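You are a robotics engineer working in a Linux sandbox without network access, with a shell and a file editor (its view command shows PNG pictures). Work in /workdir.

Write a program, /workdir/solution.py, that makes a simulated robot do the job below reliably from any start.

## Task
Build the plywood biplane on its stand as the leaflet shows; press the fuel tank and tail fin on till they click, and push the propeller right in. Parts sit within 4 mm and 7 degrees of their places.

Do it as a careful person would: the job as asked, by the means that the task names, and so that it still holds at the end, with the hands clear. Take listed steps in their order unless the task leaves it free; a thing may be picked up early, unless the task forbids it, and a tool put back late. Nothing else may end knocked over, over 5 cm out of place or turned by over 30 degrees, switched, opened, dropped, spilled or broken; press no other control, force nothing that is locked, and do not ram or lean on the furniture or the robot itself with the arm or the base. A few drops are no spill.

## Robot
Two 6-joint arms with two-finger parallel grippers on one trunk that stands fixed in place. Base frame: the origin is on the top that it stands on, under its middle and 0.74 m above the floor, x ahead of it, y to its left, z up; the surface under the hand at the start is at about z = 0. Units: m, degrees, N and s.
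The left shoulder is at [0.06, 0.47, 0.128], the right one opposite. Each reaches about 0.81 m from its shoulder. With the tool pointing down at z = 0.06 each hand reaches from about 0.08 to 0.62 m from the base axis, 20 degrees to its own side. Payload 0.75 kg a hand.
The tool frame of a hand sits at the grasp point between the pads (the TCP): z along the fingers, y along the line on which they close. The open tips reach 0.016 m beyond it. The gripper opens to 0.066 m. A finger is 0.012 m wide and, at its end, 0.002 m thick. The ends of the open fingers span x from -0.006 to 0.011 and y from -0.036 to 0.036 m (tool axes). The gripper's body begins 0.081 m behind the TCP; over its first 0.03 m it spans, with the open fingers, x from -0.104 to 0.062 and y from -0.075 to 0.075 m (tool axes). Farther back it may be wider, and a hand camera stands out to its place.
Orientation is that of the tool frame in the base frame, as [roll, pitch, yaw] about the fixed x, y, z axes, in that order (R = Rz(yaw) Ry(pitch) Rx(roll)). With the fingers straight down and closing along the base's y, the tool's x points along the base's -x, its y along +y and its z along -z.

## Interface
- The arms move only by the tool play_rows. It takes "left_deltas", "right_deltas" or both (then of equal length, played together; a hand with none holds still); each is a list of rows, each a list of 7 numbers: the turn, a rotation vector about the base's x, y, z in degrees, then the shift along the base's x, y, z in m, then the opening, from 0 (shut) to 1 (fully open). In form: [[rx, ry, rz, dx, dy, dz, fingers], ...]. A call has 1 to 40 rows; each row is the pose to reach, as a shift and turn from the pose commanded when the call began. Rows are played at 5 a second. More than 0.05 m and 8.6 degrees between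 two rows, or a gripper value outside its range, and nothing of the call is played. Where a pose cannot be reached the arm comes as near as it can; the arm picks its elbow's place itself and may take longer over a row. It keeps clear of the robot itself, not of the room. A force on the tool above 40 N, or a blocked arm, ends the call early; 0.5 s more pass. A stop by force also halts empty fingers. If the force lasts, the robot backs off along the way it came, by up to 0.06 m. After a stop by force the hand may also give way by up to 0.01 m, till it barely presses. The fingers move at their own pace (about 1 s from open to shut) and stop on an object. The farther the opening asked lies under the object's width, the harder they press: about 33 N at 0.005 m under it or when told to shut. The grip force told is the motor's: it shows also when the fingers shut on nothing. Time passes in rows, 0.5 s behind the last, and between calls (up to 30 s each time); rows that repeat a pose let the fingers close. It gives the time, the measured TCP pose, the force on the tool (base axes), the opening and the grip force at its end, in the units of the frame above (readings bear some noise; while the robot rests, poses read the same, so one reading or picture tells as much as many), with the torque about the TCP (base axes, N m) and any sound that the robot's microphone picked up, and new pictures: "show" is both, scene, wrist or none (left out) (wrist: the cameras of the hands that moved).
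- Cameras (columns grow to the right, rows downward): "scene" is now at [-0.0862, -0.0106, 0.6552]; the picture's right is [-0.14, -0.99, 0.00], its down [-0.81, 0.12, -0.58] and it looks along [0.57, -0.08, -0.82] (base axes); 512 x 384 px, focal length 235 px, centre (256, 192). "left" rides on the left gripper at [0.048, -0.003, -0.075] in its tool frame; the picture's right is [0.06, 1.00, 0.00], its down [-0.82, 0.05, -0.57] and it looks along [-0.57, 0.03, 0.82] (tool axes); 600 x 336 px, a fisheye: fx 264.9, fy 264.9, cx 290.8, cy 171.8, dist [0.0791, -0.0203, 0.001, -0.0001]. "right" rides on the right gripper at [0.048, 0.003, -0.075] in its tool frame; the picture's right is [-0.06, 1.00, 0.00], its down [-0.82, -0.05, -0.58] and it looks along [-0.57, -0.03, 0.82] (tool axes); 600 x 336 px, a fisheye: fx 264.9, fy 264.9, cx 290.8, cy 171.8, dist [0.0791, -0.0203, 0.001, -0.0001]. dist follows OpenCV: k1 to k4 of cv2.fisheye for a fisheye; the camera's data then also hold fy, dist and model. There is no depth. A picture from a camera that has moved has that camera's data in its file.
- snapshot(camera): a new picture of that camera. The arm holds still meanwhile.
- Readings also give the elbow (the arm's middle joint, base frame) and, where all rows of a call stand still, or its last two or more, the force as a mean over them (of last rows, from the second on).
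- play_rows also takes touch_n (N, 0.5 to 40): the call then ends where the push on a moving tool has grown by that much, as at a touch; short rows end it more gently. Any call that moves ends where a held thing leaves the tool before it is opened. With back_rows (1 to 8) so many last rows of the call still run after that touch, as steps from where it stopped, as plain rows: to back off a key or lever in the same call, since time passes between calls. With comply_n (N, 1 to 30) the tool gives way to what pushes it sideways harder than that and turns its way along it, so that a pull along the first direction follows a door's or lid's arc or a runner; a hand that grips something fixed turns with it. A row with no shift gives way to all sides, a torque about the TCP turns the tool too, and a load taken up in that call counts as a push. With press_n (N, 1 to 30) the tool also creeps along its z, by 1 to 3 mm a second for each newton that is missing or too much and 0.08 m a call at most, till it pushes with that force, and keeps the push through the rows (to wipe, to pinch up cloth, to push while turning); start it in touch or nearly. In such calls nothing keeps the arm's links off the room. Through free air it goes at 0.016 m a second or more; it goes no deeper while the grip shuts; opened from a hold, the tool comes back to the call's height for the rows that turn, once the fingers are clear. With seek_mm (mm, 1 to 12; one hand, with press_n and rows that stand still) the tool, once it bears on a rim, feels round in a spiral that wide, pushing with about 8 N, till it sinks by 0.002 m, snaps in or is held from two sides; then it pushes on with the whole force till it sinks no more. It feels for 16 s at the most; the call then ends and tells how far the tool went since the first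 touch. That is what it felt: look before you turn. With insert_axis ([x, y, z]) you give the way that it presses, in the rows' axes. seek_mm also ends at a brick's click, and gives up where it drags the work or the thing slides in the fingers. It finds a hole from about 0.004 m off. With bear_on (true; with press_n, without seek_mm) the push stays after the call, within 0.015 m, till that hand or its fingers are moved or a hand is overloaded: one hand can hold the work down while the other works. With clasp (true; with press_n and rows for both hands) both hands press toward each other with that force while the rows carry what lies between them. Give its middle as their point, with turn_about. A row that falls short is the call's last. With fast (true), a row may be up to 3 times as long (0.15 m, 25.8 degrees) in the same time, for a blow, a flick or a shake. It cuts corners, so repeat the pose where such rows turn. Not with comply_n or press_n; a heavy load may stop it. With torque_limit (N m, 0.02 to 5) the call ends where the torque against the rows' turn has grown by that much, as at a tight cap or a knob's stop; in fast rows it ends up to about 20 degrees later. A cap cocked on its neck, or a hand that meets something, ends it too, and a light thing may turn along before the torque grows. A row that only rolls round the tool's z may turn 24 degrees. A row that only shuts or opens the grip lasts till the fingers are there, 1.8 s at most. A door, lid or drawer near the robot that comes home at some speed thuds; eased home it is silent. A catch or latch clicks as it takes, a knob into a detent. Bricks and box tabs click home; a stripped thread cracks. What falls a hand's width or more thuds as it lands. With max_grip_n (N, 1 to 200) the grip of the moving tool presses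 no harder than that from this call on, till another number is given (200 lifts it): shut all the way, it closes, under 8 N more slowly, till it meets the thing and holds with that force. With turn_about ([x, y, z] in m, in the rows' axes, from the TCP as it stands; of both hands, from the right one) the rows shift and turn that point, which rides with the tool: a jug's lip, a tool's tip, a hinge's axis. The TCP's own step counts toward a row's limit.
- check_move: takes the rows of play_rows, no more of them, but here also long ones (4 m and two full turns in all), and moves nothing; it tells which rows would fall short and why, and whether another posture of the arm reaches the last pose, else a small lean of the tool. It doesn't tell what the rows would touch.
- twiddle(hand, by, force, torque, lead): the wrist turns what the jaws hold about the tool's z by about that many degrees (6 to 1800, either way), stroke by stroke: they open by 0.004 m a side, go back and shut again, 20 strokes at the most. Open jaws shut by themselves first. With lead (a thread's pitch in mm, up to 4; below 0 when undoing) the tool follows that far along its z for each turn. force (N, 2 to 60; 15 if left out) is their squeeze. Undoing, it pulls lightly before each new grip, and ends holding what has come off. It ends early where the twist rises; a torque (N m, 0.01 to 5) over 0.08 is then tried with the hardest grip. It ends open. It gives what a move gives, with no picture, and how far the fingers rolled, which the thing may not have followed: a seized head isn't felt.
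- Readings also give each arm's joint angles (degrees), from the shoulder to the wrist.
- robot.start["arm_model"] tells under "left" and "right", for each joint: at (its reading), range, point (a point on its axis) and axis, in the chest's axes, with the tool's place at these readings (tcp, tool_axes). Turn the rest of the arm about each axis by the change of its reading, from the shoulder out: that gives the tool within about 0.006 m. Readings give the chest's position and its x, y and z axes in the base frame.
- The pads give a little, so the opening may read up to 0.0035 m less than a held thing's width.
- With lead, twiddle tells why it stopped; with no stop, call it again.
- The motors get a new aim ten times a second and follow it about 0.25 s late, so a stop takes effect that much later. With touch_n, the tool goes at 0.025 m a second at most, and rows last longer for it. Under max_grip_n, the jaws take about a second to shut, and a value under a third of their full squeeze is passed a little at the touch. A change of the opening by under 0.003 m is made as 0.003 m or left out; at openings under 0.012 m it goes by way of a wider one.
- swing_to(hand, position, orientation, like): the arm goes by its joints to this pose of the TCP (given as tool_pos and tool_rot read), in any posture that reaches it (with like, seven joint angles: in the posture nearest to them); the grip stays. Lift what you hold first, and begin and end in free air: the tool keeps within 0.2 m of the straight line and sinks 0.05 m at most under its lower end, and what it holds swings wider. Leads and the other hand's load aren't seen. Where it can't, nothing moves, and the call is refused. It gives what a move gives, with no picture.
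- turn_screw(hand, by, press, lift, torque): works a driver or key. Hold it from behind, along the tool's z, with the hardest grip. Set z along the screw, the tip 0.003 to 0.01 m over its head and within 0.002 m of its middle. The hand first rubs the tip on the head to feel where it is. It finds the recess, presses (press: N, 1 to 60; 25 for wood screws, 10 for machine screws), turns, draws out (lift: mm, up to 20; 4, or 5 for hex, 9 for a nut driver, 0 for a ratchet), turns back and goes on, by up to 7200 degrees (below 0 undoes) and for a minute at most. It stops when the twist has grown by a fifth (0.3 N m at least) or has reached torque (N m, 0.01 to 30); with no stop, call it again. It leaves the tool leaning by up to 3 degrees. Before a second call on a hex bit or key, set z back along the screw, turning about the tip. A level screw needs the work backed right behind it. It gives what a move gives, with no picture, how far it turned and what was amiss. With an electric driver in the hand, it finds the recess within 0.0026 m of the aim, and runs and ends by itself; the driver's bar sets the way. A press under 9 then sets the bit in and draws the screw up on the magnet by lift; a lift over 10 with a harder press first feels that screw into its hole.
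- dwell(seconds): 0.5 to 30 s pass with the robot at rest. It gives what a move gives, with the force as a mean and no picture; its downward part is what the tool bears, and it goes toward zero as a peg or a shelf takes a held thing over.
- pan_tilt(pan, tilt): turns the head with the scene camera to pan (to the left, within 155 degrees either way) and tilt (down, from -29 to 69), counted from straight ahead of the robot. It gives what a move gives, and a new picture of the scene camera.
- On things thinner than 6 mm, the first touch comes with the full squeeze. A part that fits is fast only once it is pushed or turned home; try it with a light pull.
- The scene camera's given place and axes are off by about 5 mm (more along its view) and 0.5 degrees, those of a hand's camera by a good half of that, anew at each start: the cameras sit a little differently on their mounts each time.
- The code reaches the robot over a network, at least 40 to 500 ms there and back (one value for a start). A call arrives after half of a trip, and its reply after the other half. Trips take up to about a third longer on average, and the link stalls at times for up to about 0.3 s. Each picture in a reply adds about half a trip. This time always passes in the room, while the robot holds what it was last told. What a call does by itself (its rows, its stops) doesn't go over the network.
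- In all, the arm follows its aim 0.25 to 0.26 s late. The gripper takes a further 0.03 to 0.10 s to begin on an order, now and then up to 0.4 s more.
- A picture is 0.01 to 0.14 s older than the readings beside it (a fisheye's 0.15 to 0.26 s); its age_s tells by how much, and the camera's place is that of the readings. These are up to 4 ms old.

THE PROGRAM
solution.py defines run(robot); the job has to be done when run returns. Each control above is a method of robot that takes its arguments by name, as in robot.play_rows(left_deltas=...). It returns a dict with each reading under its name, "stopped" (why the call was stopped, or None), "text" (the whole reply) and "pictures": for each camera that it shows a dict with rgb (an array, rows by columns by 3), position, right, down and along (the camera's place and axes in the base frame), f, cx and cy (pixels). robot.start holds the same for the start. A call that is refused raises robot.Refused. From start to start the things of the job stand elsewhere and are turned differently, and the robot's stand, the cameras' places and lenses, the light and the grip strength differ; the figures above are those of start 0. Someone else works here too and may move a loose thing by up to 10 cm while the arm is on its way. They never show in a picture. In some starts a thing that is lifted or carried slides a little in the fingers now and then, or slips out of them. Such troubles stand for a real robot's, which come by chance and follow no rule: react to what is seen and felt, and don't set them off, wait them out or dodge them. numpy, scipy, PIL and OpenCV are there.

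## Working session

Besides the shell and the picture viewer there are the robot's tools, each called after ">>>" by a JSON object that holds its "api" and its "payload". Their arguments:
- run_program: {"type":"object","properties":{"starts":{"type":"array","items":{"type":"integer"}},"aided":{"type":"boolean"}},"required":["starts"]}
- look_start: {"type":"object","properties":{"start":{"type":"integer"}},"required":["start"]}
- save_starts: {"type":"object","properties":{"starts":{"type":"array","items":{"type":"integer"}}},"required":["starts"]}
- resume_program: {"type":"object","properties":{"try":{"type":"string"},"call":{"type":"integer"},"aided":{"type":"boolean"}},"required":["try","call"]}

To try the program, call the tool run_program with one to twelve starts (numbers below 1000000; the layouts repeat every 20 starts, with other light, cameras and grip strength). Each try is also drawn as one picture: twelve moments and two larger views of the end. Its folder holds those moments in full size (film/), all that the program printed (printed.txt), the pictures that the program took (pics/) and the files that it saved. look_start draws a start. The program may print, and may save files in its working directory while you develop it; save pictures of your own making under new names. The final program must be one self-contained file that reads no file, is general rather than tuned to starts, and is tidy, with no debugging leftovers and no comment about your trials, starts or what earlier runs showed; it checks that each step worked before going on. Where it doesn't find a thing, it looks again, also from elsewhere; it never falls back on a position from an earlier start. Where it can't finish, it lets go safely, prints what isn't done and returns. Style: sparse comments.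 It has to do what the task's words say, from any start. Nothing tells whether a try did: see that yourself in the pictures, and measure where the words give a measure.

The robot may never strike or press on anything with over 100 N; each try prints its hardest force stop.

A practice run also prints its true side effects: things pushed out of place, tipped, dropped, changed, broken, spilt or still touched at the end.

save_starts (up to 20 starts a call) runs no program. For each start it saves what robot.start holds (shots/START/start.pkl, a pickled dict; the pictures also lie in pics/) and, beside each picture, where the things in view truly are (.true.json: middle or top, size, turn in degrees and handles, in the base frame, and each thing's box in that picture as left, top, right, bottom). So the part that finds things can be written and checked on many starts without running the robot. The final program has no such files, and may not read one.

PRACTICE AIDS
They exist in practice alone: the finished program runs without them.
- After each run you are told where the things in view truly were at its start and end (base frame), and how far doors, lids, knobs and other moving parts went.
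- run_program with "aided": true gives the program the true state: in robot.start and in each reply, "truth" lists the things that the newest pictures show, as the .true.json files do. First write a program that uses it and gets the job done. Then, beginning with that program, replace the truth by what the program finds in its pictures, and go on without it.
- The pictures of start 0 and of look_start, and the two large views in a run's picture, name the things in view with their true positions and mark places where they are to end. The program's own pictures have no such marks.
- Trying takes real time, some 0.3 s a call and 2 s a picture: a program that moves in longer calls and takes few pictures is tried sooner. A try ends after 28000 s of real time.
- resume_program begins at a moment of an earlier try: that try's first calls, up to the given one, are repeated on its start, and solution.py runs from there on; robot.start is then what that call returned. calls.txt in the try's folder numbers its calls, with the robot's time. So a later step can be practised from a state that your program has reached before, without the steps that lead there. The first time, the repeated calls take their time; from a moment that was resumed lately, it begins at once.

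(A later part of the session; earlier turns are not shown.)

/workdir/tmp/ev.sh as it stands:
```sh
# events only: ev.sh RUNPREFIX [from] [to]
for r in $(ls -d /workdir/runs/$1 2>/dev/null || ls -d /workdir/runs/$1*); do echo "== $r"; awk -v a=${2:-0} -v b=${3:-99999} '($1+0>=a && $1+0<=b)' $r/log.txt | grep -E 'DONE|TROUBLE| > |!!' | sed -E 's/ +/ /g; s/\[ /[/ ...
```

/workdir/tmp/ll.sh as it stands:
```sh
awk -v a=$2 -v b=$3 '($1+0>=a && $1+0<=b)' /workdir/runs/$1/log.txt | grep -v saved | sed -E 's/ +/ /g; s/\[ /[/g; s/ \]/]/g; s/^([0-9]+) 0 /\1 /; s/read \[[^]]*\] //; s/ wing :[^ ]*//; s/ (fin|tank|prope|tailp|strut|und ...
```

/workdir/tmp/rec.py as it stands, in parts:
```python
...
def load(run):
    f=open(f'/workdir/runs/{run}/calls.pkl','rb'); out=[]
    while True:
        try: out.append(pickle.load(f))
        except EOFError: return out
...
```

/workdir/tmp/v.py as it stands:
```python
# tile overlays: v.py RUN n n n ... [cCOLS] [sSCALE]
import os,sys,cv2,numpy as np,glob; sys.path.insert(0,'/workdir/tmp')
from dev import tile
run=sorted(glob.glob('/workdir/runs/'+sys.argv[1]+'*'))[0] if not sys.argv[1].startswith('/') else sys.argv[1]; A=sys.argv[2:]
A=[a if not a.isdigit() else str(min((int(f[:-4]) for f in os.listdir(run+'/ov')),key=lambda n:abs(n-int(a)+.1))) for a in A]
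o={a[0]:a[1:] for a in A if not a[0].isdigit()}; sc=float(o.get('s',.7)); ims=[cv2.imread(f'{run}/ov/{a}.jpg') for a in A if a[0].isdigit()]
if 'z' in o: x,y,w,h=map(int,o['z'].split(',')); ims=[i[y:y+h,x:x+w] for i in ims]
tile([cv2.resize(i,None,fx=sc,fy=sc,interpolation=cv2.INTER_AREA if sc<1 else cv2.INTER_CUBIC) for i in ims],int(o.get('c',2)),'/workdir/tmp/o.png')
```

View /workdir/tmp/o.png

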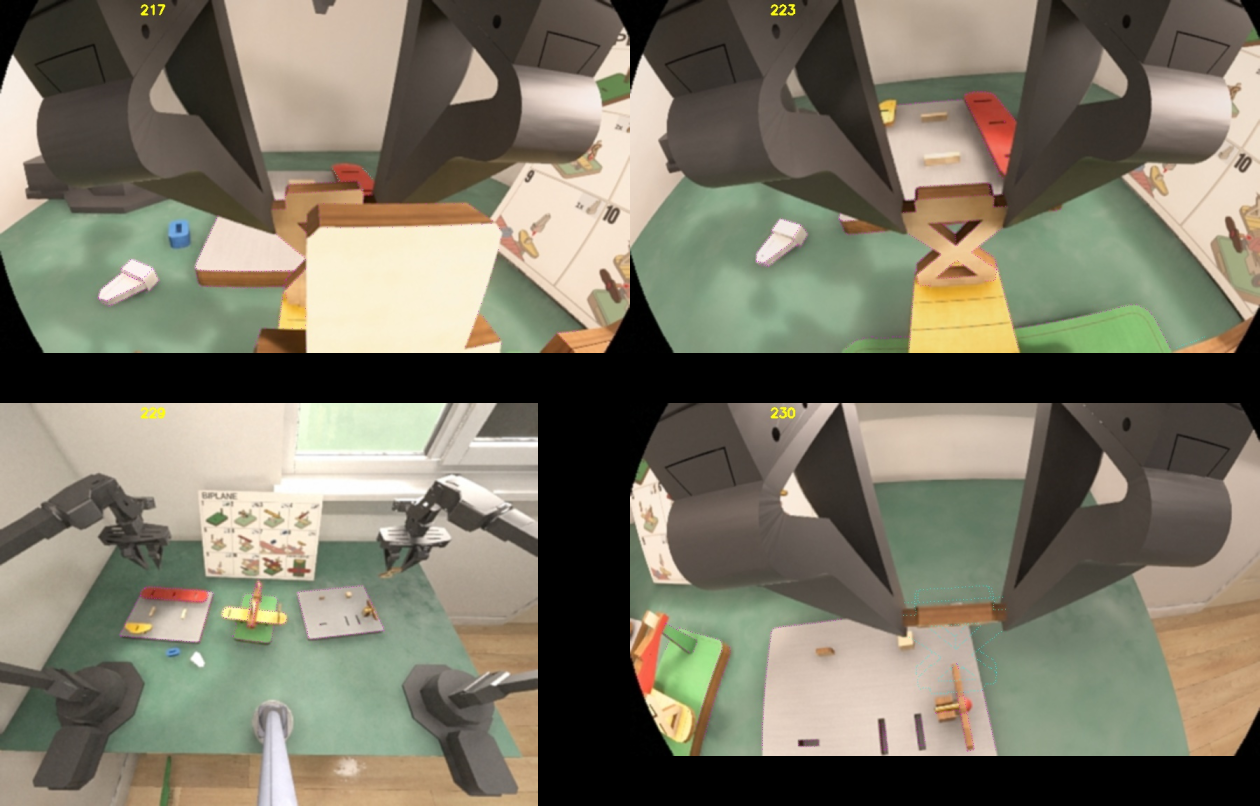

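```bash
cd /workdir && export OMP_NUM_THREADS=1; cat > tmp/cl.py <<'E'
import sys; sys.path[:0]=['/workdir/tmp']
from rec import *
import numpy as np
C=load(sys.argv[1])
for n in range(int(sys.argv[2]),int(sys.argv[3])+1):
    k,kw,r=C[n]
    if k=='snapshot': print(n,k); continue
    s=kw.get('hand') or ('left' if 'left_deltas' in kw else 'right'); D=np.array(kw.get(s+'_deltas',[[0]*7]))
    print(n,k[:5],s[0],len(D),(D[-1]*[1,1,1,1e3,1e3,1e3,66]).round(0),'p',(np.array(r[s+'_tool_pos'])*1e3).round(0),'F',r[s+'_contact_force'],'w',r[s+'_width'],(r['stopped'] or '')[:30], 'q',np.round(r[s+'_joint angles']).astype(int) if len(sys.argv)>4 else '')
E
python3 tmp/cl.py 031_start41 273 281 q; python3 tmp/cl.py 031_start41 317 323;  python3 tmp/v.py 031_start41 259 262 265 268 274 317 s.6 c2
```

```text
273 play_ r 10 [ -1.   0.   0.  -7.  -8. -25.  35.] p [ 119. -265.   40.] F [0.0, -0.2, -1.0] w 0.0347  q [ 66  -1   0 134   9  66  17]
274 snapshot
275 play_ r 15 [ -0.  -0.  -0.  -5.  -6. -23.  35.] p [ 114. -270.   16.] F [1.2, 0.4, -2.1] w 0.0347  q [ 67   2   0 137  10  61  16]
276 play_ r 11 [ 0. -0. -0.  0.  2.  0. 35.] p [ 114. -269.   16.] F [0.7, 0.7, -1.9] w 0.0347  q [ 67   2   0 136  10  61  16]
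277 play_ r 3 [0. 0. 0. 0. 0. 0. 0.] p [ 114. -268.   16.] F [2.0, 1.2, 1.1] w 0.0204  q [ 67   1   0 136  10  61  16]
278 play_ r 3 [0. 0. 0. 0. 0. 0. 0.] p [ 114. -268.   16.] F [1.6, 0.6, 0.2] w 0.0204  q [ 67   1   0 136  10  61  16]
279 play_ r 13 [ 0.  0.  0.  9. 49.  3.  0.] p [ 114. -266.   21.] F [1.9, 1.0, 15.1] w 0.0 stopped in row 3 (right hand): q [ 67   1   0 136  10  62  16]
280 dwell r 1 [0. 0. 0. 0. 0. 0. 0.] p [ 114. -266.   21.] F [0.8, 0.7, 15.7] w 0.0  q [ 67   1   0 136  10  62  16]
281 swing r 1 [0. 0. 0. 0. 0. 0. 0.] p [ 114. -266.   22.] F [1.7, 3.5, -2.1] w 0.0  q [ 67   1   0 136  10  62  16]
317 snapshot
318 play_ r 16 [ -0.  -0.  -0.  -5.  -6. -23.  33.] p [ 116. -263.   18.] F [1.6, -0.1, -0.5] w 0.033  q 
319 play_ r 3 [0. 0. 0. 0. 0. 0. 0.] p [ 115. -263.   21.] F [0.9, -3.8, 10.1] w 0.0  q 
320 play_ r 13 [ 0. -0. -0.  8. 49.  8.  0.] p [ 124. -215.   25.] F [-0.9, -1.6, -0.6] w 0.0  q 
321 play_ r 3 [ 0.  0.  0.  0.  0.  0. 13.] p [ 124. -215.   26.] F [-1.6, -4.4, 0.9] w 0.0129  q 
322 play_ r 10 [ 0. -0. -0.  9.  7. 40. 13.] p [ 132. -206.   63.] F [0.0, -0.1, -1.5] w 0.0129  q 
323 play_ r 12 [ 27. -21.  15. -41. -66.  54.  13.] p [  94. -270.  120.] F [2.5, 4.6, 2.0] w 0.0129  q 
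```

View /workdir/tmp/o.png

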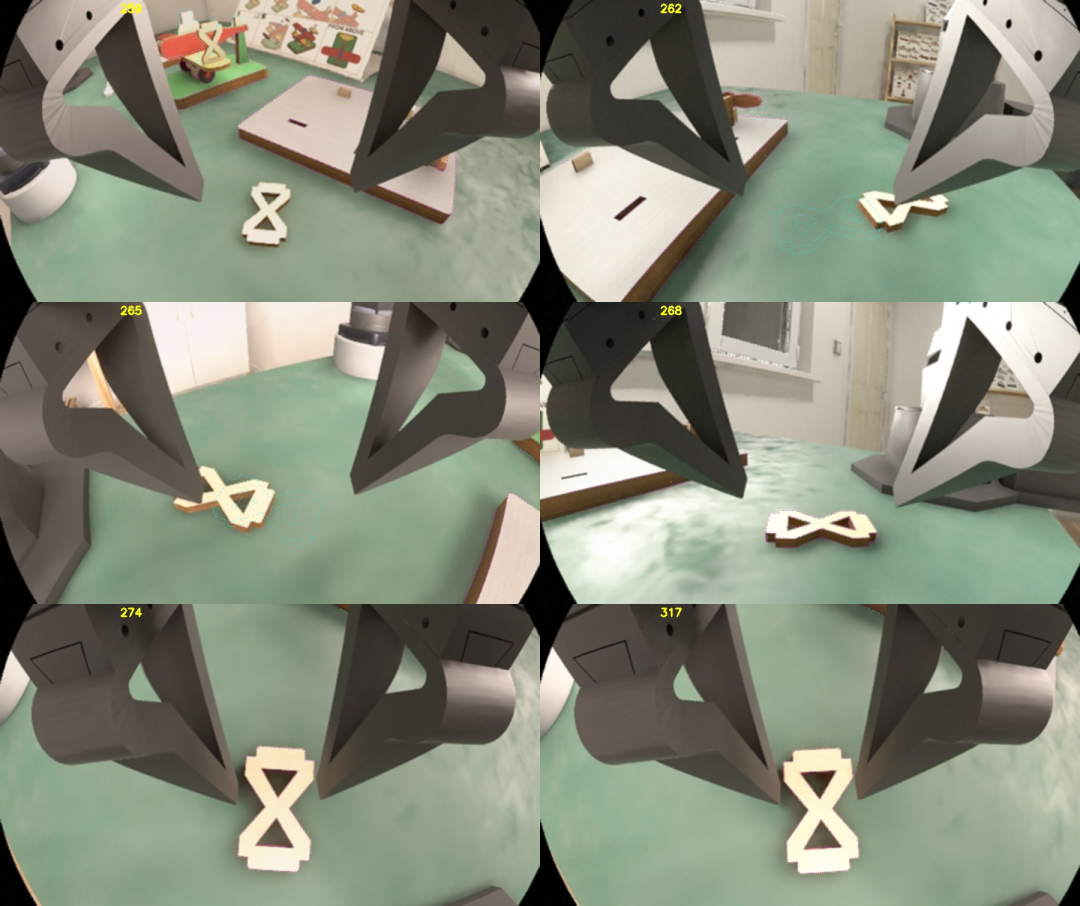

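```bash
cd /workdir && export OMP_NUM_THREADS=1; W=130 bash tmp/ev.sh 031_start43;  W=150 bash tmp/ll.sh 031_start43 285 400; python3 tmp/cl.py 031_start43 293 301 q;  python3 tmp/cl.py 031_start43 307 312 q
```

```text
== /workdir/runs/031_start43
13 > search undercarriage
20 > search fuselage
27 > search tank
33 > search fin
74 DONE undercarriage [0.1 -0.1 -0.2 0.1 0.1 0.]
109 DONE lower wing [-0. -0. 0.2 -0.2 -0.1 -0.1]
138 DONE fuselage [-0.3 -0.4 0.2 0.1 0.1 0.4]
169 DONE strut [0.1 -0.2 -0.6 0.3 0.8 0.2]
197 DONE strut [1.2 -0.7 0.6 0.2 3. 0.3]
236 > press upper wing (6,)
249 TROUBLE the upper wing is not home
249 > recover upper wing
281 DONE upper wing [0.7 0.5 0.6 -0.2 0.1 0.5]
293 > drag tank
299 665 !! play_rows stops so far: 1, the hardest at 40 N | stopped in row 7 (left hand): the force on the tool passed its limit a
299 665 TROUBLE a move ended early: stopped in row 7 (left hand): the force on the tool passed its limit at 40 N (the readings are
299 665 > recover tank
305 > drag tank
311 697 !! play_rows stops so far: 2, the hardest at 44 N | stopped in row 11 (left hand): the force on the tool passed its limit 
311 697 TROUBLE a move ended early: stopped in row 11 (left hand): the force on the tool passed its limit at 44 N (the readings ar
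311 697 > recover tank
348 775 !! play_rows heard: snap | stops so far: 2, the hardest at 44 N
353 TROUBLE the tank is not where it should be
354 786 DONE tank [4.9 4.3 0.8 -3.1 2.7 -0.2] clicks 1
389 > withdraw tailplane 
408 > withdraw tailplane 
465 TROUBLE the tailplane does not go on
465 > recover tailplane
467 1032 > look_over
575 TROUBLE the tailplane does not go on
575 > recover tailplane
577 1262 > look_over
690 > put_down left
697 > drag tailplane
715 > drag tailplane
715 TROUBLE no way to pick the tailplane up
718 TROUBLE no way to pick the tailplane up
733 TROUBLE giving up on the tailplane
286 look stand:0.65/19 fusel:0.98/74 *lower:0.68/153 fusel:0.71/133 *strut:0.48/50 upper:0.52/264
286 misfit strut [0.1 -0.1 0.4 0.2]
290 look stand:0.93/101 fusel:1.00/47 *lower:0.72/90 fusel:0.73/119 *strut:0.92/70 upper:0.87/180
290 misfit strut [0. -0. 0.4 0.1]
290 audit strut [-0.1 -0.5 0. 0.5 0.4 0.3]
293 look *tank:0.95/65
293 > drag tank
296 look *stand:0.00/0 *tank:0.93/72
298 look *tank:0.92/81
299 665 !! play_rows stops so far: 1, the hardest at 40 N | stopped in row 7 (left hand): the force on the tool passed its limit at 40 N (the readings
299 665 TROUBLE a move ended early: stopped in row 7 (left hand): the force on the tool passed its limit at 40 N (the readings are from after the stop
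299 665 > recover tank
305 look *tank:0.96/63
305 > drag tank
305 > drag tank
305 plan tank 5.5 bold [('left', 20, [0.0, 9.0, 8.0], [0.1, 0.3, -1.0])]
308 look *stand:0.00/0 *tank:0.84/74
310 look *tank:0.71/106
311 697 !! play_rows stops so far: 2, the hardest at 44 N | stopped in row 11 (left hand): the force on the tool passed its limit at 44 N (the reading
311 697 TROUBLE a move ended early: stopped in row 11 (left hand): the force on the tool passed its limit at 44 N (the readings are from after the sto
311 697 > recover tank
317 look *tank:0.91/63
317 plan tank 4.2 [('left', 20, [0.0, 9.0, 8.0], [0.0, 0.5, -0.9])]
320 look *tank:0.89/75
322 look *tank:0.89/92
326 731 took tank w 19.0 [-0. -2.9 3.7 -0.5 -0. 0.]
328 look *tank:0.89/85
328 plan tank 1.7 [('left', 20, [3.0, 9.0, 15.0], [-0.0, 0.5, -0.9])]
330 look *stand:0.95/60 fusel:0.97/42 *fusel:0.88/87 upper:0.58/127 *tank:0.78/86
330 stage [2.6 2.6 14. 1. 0. 0. 0.] seen [-2.2 3.7 39.6] rot [-0.4 -0.6 -1.4] S [309.6 40.1]
332 look *stand:0.85/63 fusel:1.00/37 *fusel:0.84/142 upper:0.63/174 *tank:0.79/85
332 stage [2.6 2.6 14. 1. 0. 0. 0.] seen [2.3 3.1 11.9] rot [-0.4 -1.1 -0.2] S [309.4 40.1]
334 look *stand:0.84/63 fusel:1.00/36 *fusel:0.77/137 upper:0.55/196 *tank:0.80/86
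334 stage [2.6 2.6 4. 1. 0. 0. 0.] seen [5. 2.4 -0.5] rot [0.2 -1.8 -0.2] S [309.3 40.1]
336 look *stand:0.91/65 fusel:0.99/33 *fusel:0.73/140 upper:0.58/202 *tank:0.75/86
336 stage [2.6 2.6 4. 1. 0. 0. 0.] seen [3.1 1.3 -0.6] rot [-0.1 -0.7 -0.1] S [309.3 40.1]
339 look *stand:0.96/61 fusel:1.00/32 *fusel:0.82/131 upper:0.58/207 *tank:0.77/85
339 stage [-0.6 -0.6 -1. 1. -0.2 -0.2 -2.] seen [0. 2.3 -2.7] rot [-2.5 -0.6 -0.1] S [309.4 39.6]
341 look *stand:0.87/61 fusel:0.98/32 *fusel:0.80/125 upper:0.34/196 *tank:0.74/85
341 stage [-1.4 -2.6 -1. 1. -0.2 -0.2 -2.] seen [-0.8 2.5 -3.3] rot [-3. 3.9 -0.4] S [309. 39.5]
343 look *stand:0.82/68 fusel:0.79/47 *fusel:0.82/122 upper:0.32/206 *tank:0.69/86
343 stage [-1.4 -4.6 -1. 1. -0.2 -0.2 -2.] seen [-0.4 2.1 -3.3] rot [-3.7 2.1 -0.8] S [309.1 39.9]
345 look *stand:0.81/65 fusel:0.80/55 *fusel:0.76/111 upper:0.24/192 *tank:0.73/82
345 stage [-1.9 -6.6 -1. 1. -0.2 -0.2 -2.] seen [-1.7 -5.9 -3.1] rot [3.4 -1.9 -1.3] S [309.2 40.4]
347 look *stand:0.83/70 fusel:0.93/30 *fusel:0.84/126 upper:0.54/236 *tank:0.91/82
347 stage [-0.8 -3. -3.6 0. -0.1 -0.1 -2.] seen [-0.7 -3.6 -9.6] rot [1.4 3. 0.3] S [308.9 40.9]
348 775 !! play_rows heard: snap | stops so far: 2, the hardest at 44 N
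353 look *stand:0.54/45 fusel:0.80/30 lower:0.01/12 *fusel:0.80/154 upper:0.12/241 *tank:0.20/78
353 TROUBLE the tank is not where it should be
353 > recover tank
354 786 DONE tank [4.9 4.3 0.8 -3.1 2.7 -0.2] clicks 1
357 look stand:0.89/70 fusel:0.92/14 lower:0.66/15 fusel:0.70/57 upper:0.43/17 *tailp:0.77/119
357 plan tailplane 2.2 [('left', 34, [0.0, 0.0, 5.0], [0.0, 0.0, -1.0])]
360 look *tailp:0.91/120
362 look *tailp:0.89/146
366 816 took tailplane w 32.8 [-0.4 -0. -0.5 0.1 -0. -0.1]
368 look *tailp:0.86/158
368 plan tailplane 2.1 [('left', 34, [0.0, -2.0, 5.0], [0.0, -0.0, -1.0])]
370 look *stand:0.90/33 fusel:0.86/96 lower:0.47/60 *fusel:0.57/108 upper:0.65/116 *tailp:0.77/159
370 stage [-2.6 -2.6 14. 1. 0. 0. 0.] seen [-2.2 -9.1 42.4] rot [-1.7 1.3 0.6] S [308.8 40.9]
372 look *stand:0.86/40 fusel:0.93/78 lower:0.55/66 *fusel:0.57/138 upper:0.64/113 *tailp:0.79/160
372 stage [-2.6 -2.6 14. 1. 0. 0. 0.] seen [-1.5 -2.5 15.3] rot [-0. -0.1 -0.1] S [308.8 41.]
374 look *stand:0.78/50 fusel:0.92/79 lower:0.55/62 *fusel:0.48/164 upper:0.68/106 *tailp:0.81/159
374 stage [-2.6 -2.6 4. 1. 0. 0. 0.] seen [-2.5 -2.8 2.7] rot [-0. -0.2 -0.1] S [308.9 41.]
377 look *stand:0.84/51 fusel:0.92/74 lower:0.68/69 *fusel:0.47/170 upper:0.76/96 *tailp:0.82/152
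377 stage [0.6 0.6 -1. 1. 0.2 0.2 -2.] seen [0.5 -1.4 -1.4] rot [0.4 -0.3 0.8] S [308.9 40.5]
379 look *stand:0.80/54 fusel:0.92/72 lower:0.64/68 *fusel:0.48/180 upper:0.74/91 *tailp:0.80/145
379 stage [0.9 2.6 -1. 1. 0.2 0.2 -2.] seen [0.5 0.4 -4.2] rot [0.2 0.1 0.4] S [308.6 40.3]
381 look *stand:0.65/22 fusel:0.92/76 lower:0.83/86 *fusel:0.58/195 upper:0.76/87 *tailp:0.88/130
381 stage [0.3 0.2 -4.7 0. 0.1 0.1 -2.] seen [0.4 0.3 -10.8] rot [-0.2 -0.7 0.4] S [308.8 39.7]
383 look *stand:0.51/12 fusel:0.88/79 lower:0.81/84 *fusel:0.58/201 upper:0.76/85 *tailp:0.85/126
383 stage [0. 0. -18. 0. -0. -0. -2.5] seen [-0.2 0.1 -11.2] rot [-0.5 0.8 -1.2] S [309.1 39.8]
385 look *stand:0.57/14 fusel:0.87/84 lower:0.80/84 *fusel:0.58/204 upper:0.81/86 *tailp:0.87/126
385 stage [0. 0. -18. 0. -0. -0. -4.] seen [-0.1 -0.2 -11.2] rot [-0.2 0.7 -0.3] S [309.1 39.7]
387 look *stand:0.53/18 fusel:0.87/85 lower:0.80/84 *fusel:0.61/200 upper:0.78/87 *tailp:0.88/126
387 stage [0. 0. -18. 0. -0. -0. -6.] seen [-0.1 -0.1 -11.3] rot [-0.1 0.9 -0.] S [309.1 39.7]
389 look *stand:0.64/16 fusel:0.93/84 lower:0.71/88 *fusel:0.56/155 upper:0.66/110 *tailp:0.81/159
389 stage [0 0 10 0 0 0 0] seen [-0.3 -1. 4.5] rot [0.5 -0.9 0.5] S [309.2 39.8]
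389 > withdraw tailplane 
391 look *stand:0.66/21 fusel:0.91/63 lower:0.63/55 *fusel:0.61/162 upper:0.57/102 *tailp:0.80/159
391 stage [2.6 -2.6 14. 1. 0. 0. 0.] seen [2.5 -3.3 10.6] rot [0. -0. -0.] S [309.3 39.5]
393 look *stand:0.46/15 fusel:0.85/61 lower:0.65/80 *fusel:0.56/151 upper:0.54/95 *tailp:0.75/159
393 stage [2.6 -2.6 4. 1. 0. 0. 0.] seen [3.7 -2.6 1.4] rot [0.2 -0.3 -0.2] S [309.3 39.5]
396 look *stand:0.47/37 fusel:0.87/55 lower:0.71/81 *fusel:0.55/158 upper:0.50/89 *tailp:0.73/159
396 stage [-0.6 0.6 -1. 1. -0.2 0.2 -2.] seen [2.2 -2.8 -1.2] rot [0.3 0.1 -0.] S [309.1 39.5]
398 look *stand:0.86/33 fusel:0.88/59 lower:0.63/82 *fusel:0.57/173 upper:0.67/73 *tailp:0.78/149
398 stage [-2.6 2.6 -1. 1. -0.2 0.2 -2.] seen [0.1 0.6 -3.8] rot [0.8 -0.5 -0.8] S [308.7 39.6]
400 look *stand:0.00/0 fusel:0.91/82 lower:0.75/88 *fusel:0.55/177 upper:0.73/94 *tailp:0.91/145
400 stage [0.1 0.3 -4.3 0. -0.1 0.1 -2.] seen [-0. 0.2 -6.2] rot [0. -0.5 -0.4] S [308. 39.8]
293 snapshot
294 play_ l 3 [ 0.  0.  0.  0.  0.  0. 37.] p [153. 324.  76.] F [0.7, 0.5, 2.6] w 0.037  q [ 68  -5   0 133  -9  82 167]
295 play_ l 26 [-39.  46. -96.  29.  42. -14.  37.] p [181. 365.  63.] F [0.5, 0.2, 3.3] w 0.037  q [ 32 -12   0 141   7  73  20]
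296 snapshot
297 play_ l 11 [ -1.  -0.   1.  -9.  -2. -26.  37.] p [171. 364.  35.] F [-1.6, 2.5, 1.3] w 0.037  q [ 33 -10   0 145   9  65  19]
298 snapshot
299 play_ l 15 [  0.   0.  -0.  -8.   2. -23.  37.] p [165. 363.  19.] F [-0.1, -0.4, -0.5] w 0.037 stopped in row 7 (left hand):  q [ 34  -7   0 147  10  61  18]
300 dwell r 1 [0. 0. 0. 0. 0. 0. 0.] p [ 337. -323.  238.] F [0.2, 0.0, -0.2] w 0.0659  q [29 -8  0 97 -1 92 29]
301 swing l 1 [0. 0. 0. 0. 0. 0. 0.] p [165. 363.  20.] F [-0.2, -0.3, -1.5] w 0.037  q [ 34  -7   0 147  10  61  18]
307 play_ l 26 [ -11.   55. -104.   21.   36.  -10.   28.] p [163. 357.  64.] F [-0.4, -2.6, 3.1] w 0.0281  q [ 52 -16   0 143  -4  71  20]
308 snapshot
309 play_ l 11 [ -1.  -0.   0.  -6.   4. -26.  28.] p [155. 365.  36.] F [-2.2, 1.4, -1.7] w 0.0281  q [ 52 -14   0 148  -3  64  20]
310 snapshot
311 play_ l 15 [  0.   0.  -0.  -3.   6. -23.  28.] p [154. 370.  20.] F [1.7, -1.7, 5.8] w 0.0277 stopped in row 11 (left hand): q [ 51 -12   0 150  -3  59  19]
312 dwell r 1 [0. 0. 0. 0. 0. 0. 0.] p [ 337. -323.  238.] F [0.2, -0.2, 0.5] w 0.0659  q [29 -8  0 97 -1 92 29]
```

```bash
cd /workdir && export OMP_NUM_THREADS=1; python3 tmp/v.py 031_start43 291 295 306 309 350 353 s.6 c2
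```

```text
(no output)
```

View /workdir/tmp/o.png

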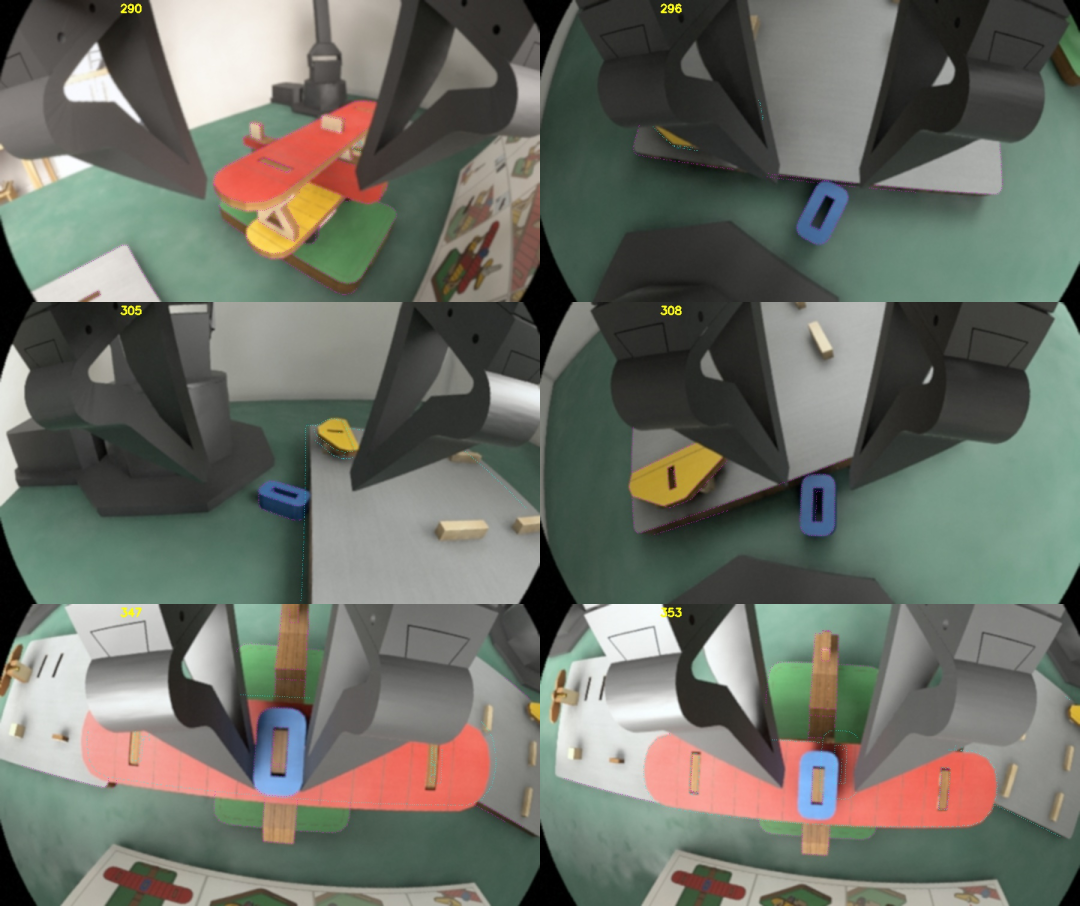

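```bash
cd /workdir && export OMP_NUM_THREADS=1; python3 tmp/v.py 031_start43 330 336 370 385 s1 c2
```

```text
(no output)
```

View /workdir/tmp/o.png

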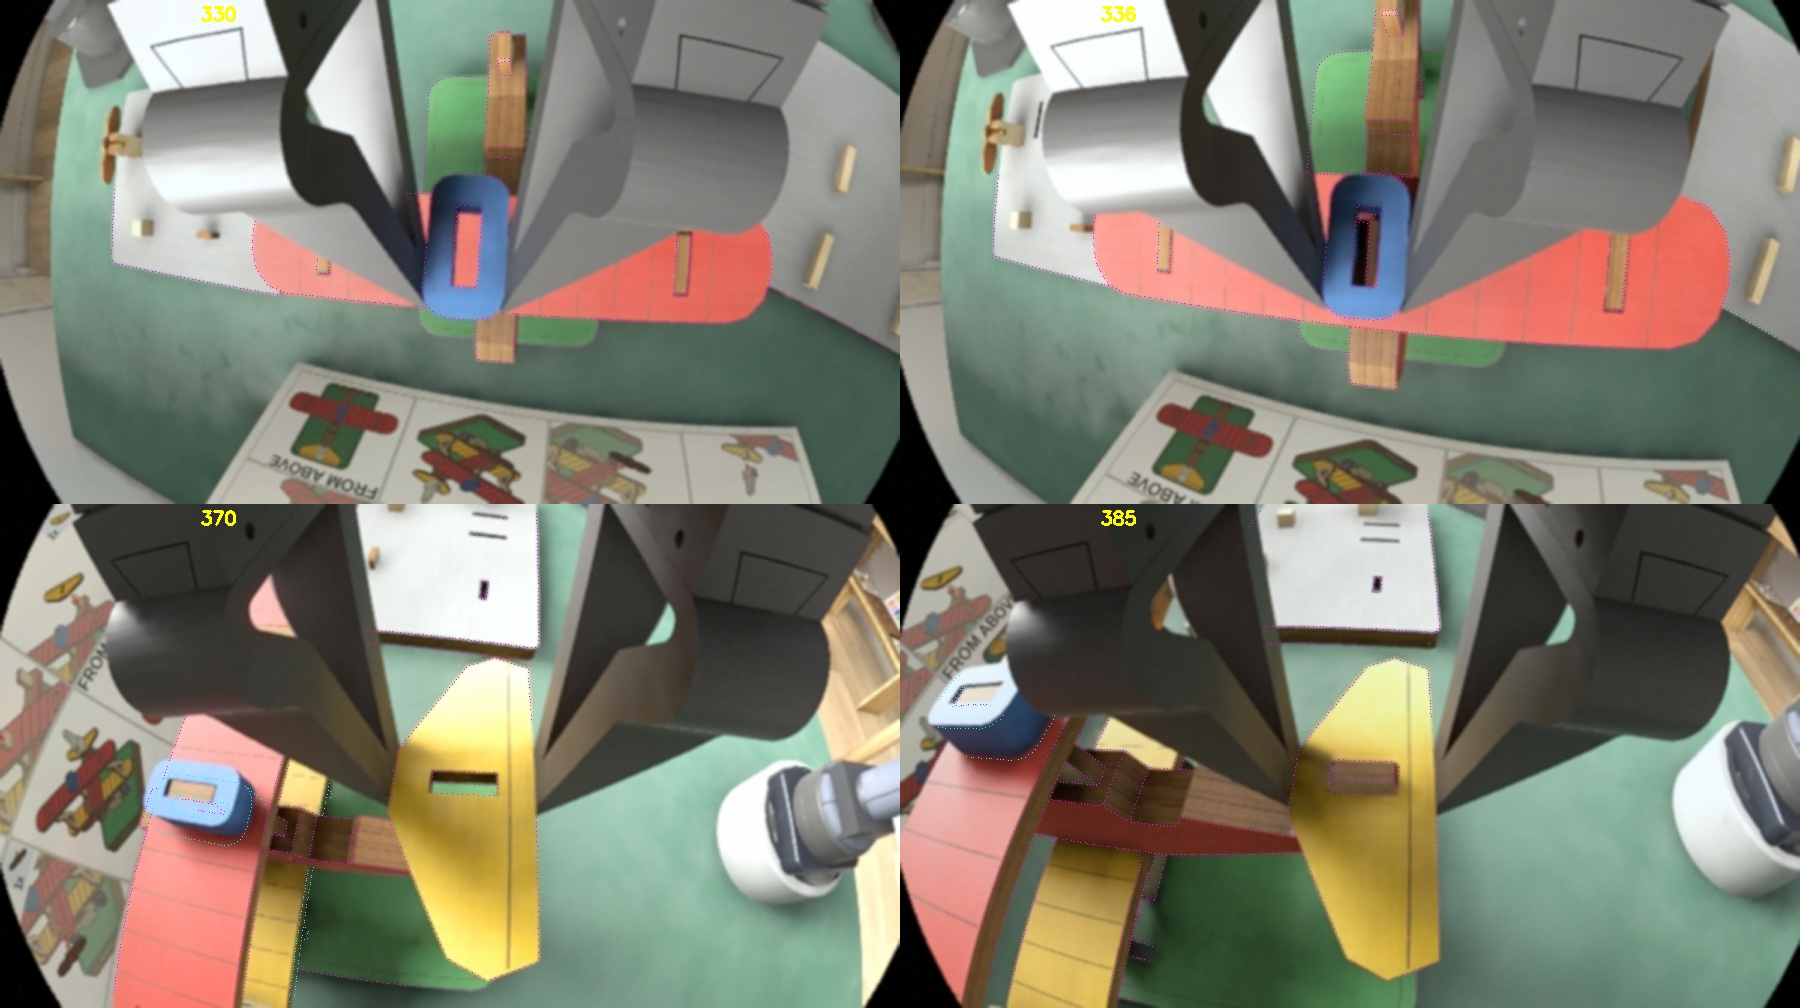

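```bash
cd /workdir && export OMP_NUM_THREADS=1; ls runs/031_start43 runs/031_start43/film; W=150 bash tmp/ll.sh 031_start43 400 470 | grep stage | cut -c1-120; python3 tmp/v.py 031_start43 381 387 465 468 s1.6 z0,100,560,360 c2
```

```text
runs/031_start43:
calls.pkl
calls.txt
film
film.png
log.txt
ov
pics
printed.txt
solution.py
state_0.pkl
state_1.pkl
state_2.pkl
state_3.pkl
state_4.pkl
state_5.pkl
state_6.pkl
state_7.pkl

runs/031_start43/film:
00_0s.png
01_45s.png
02_98s.png
03_168s.png
04_280s.png
05_436s.png
06_602s.png
07_792s.png
08_979s.png
09_1151s.png
10_1408s.png
11_1596s.png
400 stage [0.1 0.3 -4.3 0. -0.1 0.1 -2.] seen [-0. 0.2 -6.2] rot [0. -0.5 -0.4] S [308. 39.8]
402 stage [0. 0. -18. 0. -0. -0. -2.5] seen [-0. -0.1 -11.1] rot [-0.1 1. -0.2] S [309.3 39.8]
404 stage [0. 0. -18. 0. -0. -0. -4.] seen [-0.1 -0.1 -11.2] rot [-0.1 1.2 -0.6] S [309.4 39.6]
406 stage [0. 0. -18. 0. -0. -0. -6.] seen [-0.1 -0.1 -11.3] rot [-0.1 1.1 -0.3] S [309.5 39.6]
408 stage [0 0 10 0 0 0 0] seen [-2.8 -1.6 5.2] rot [-0.4 -0.3 0.2] S [309.5 39.5]
410 stage [2.6 2.6 14. 1. 0. 0. 0.] seen [4.7 2.5 11.3] rot [0.2 -0.8 -0.2] S [309.1 39.5]
412 stage [2.6 2.6 4. 1. 0. 0. 0.] seen [1.4 1.8 3.6] rot [-0.1 -0. -0.] S [309.2 39.4]
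415 stage [-0.6 -0.6 -1. 1. -0.2 -0.2 -2.] seen [1.4 0.8 -1.5] rot [0.4 1. -0.3] S [309.6 39.2]
417 stage [-2.6 -2.2 -1. 1. -0.2 -0.2 -2.] seen [-0.4 -0.4 -5.3] rot [0.4 -1.4 -0.5] S [309.6 38.8]
419 stage [-0.2 -0.2 -5.8 0. -0.1 -0.1 -2.] seen [0.2 -0.1 -10.6] rot [0.6 -0.2 -1.6] S [309. 34.5]
421 stage [0. 0. -18. 0. -0. -0. -2.5] seen [-0.1 -0.2 -10.8] rot [0.6 3.7 -0.6] S [309.4 34.5]
423 stage [0. 0. -18. 0. -0. -0. -4.] seen [-0.2 -0.2 -11.] rot [0.5 3.2 -0.3] S [309.5 33.9]
425 stage [0. 0. -18. 0. -0. -0. -6.] seen [-0.2 -0.2 -11.2] rot [0.4 3.4 -0.3] S [309.7 34.]
427 stage [0 0 10 0 0 0 0] seen [-7.2 -0.7 5.5] rot [-0.3 -0.4 2.] S [309.9 34.4]
429 stage [-2.6 2.6 14. 1. 0. 0. 0.] seen [-2.5 2.8 15.2] rot [-0.3 0.1 0.] S [308.8 39.3]
431 stage [-2.6 2.6 4. 1. 0. 0. 0.] seen [-2.5 2.4 3.8] rot [0.3 -0.1 -0.3] S [309.1 39.9]
434 stage [0.6 -0.6 -1. 1. 0.2 -0.2 -2.] seen [0.2 -0.5 -4.5] rot [0.5 -1. 0.7] S [309.1 40.1]
436 stage [0.1 -0.3 -5. 0. 0.1 -0.1 -2.] seen [-0.1 0.1 -10.8] rot [0.4 -0. 0.8] S [309. 39.6]
438 stage [0. 0. -18. 0. -0. -0. -2.5] seen [-0.2 -0.1 -11.2] rot [-0. 0.7 -0.3] S [309.4 39.4]
440 stage [0. 0. -18. 0. -0. -0. -4.] seen [-0.1 -0.2 -11.1] rot [-0. 0.8 0.1] S [309.5 39.4]
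442 stage [0. 0. -18. 0. -0. -0. -6.] seen [0.1 -0.1 -11.2] rot [0.1 0.4 0.1] S [309.5 39.3]
444 stage [0 0 10 0 0 0 0] seen [-1.2 -0.9 8.4] rot [0.7 -0.6 1.2] S [309.2 39.5]
446 stage [-2.6 -2.6 14. 1. 0. 0. 0.] seen [-2.9 -5.4 13.7] rot [-0.2 0.1 -0.] S [309. 39.8]
448 stage [-2.6 -2.6 4. 1. 0. 0. 0.] seen [-1.8 -3.4 3.4] rot [0. -0.3 0.2] S [308.9 39.8]
451 stage [0.6 0.6 -1. 1. 0.2 0.2 -2.] seen [-1.5 -3.2 -1.8] rot [0.4 -3.9 -0.4] S [308.6 39.7]
453 stage [2.6 2.6 -1. 1. 0.2 0.2 -2.] seen [0.7 0.4 -2.2] rot [1.2 0.6 2.4] S [308.3 39.8]
455 stage [2.7 3. -1. 1. 0.2 0.2 -2.] seen [0.6 0.6 -3.6] rot [0.4 -1.1 0.5] S [307.2 40.]
457 stage [0.3 0.3 -4.1 0. 0.1 0.1 -2.] seen [0.6 0.3 -9.7] rot [0.4 -1.3 0.8] S [307.7 38.7]
459 stage [0. 0. -18. 0. -0. -0. -2.5] seen [-0.3 0.1 -11.2] rot [-0.7 1. -1.] S [309. 39.3]
461 stage [0. 0. -18. 0. -0. -0. -4.] seen [-0.3 -0. -11.5] rot [-0.5 0.2 0.3] S [308.5 39.7]
463 stage [0. 0. -18. 0. -0. -0. -6.] seen [-0.1 0. -11.4] rot [-0.3 0.5 -0.1] S [307.6 34.5]
465 stage [0 0 10 0 0 0 0] seen [-0.4 0.7 8.4] rot [-0.1 -0.4 -2.2] S [307.4 35.]
```

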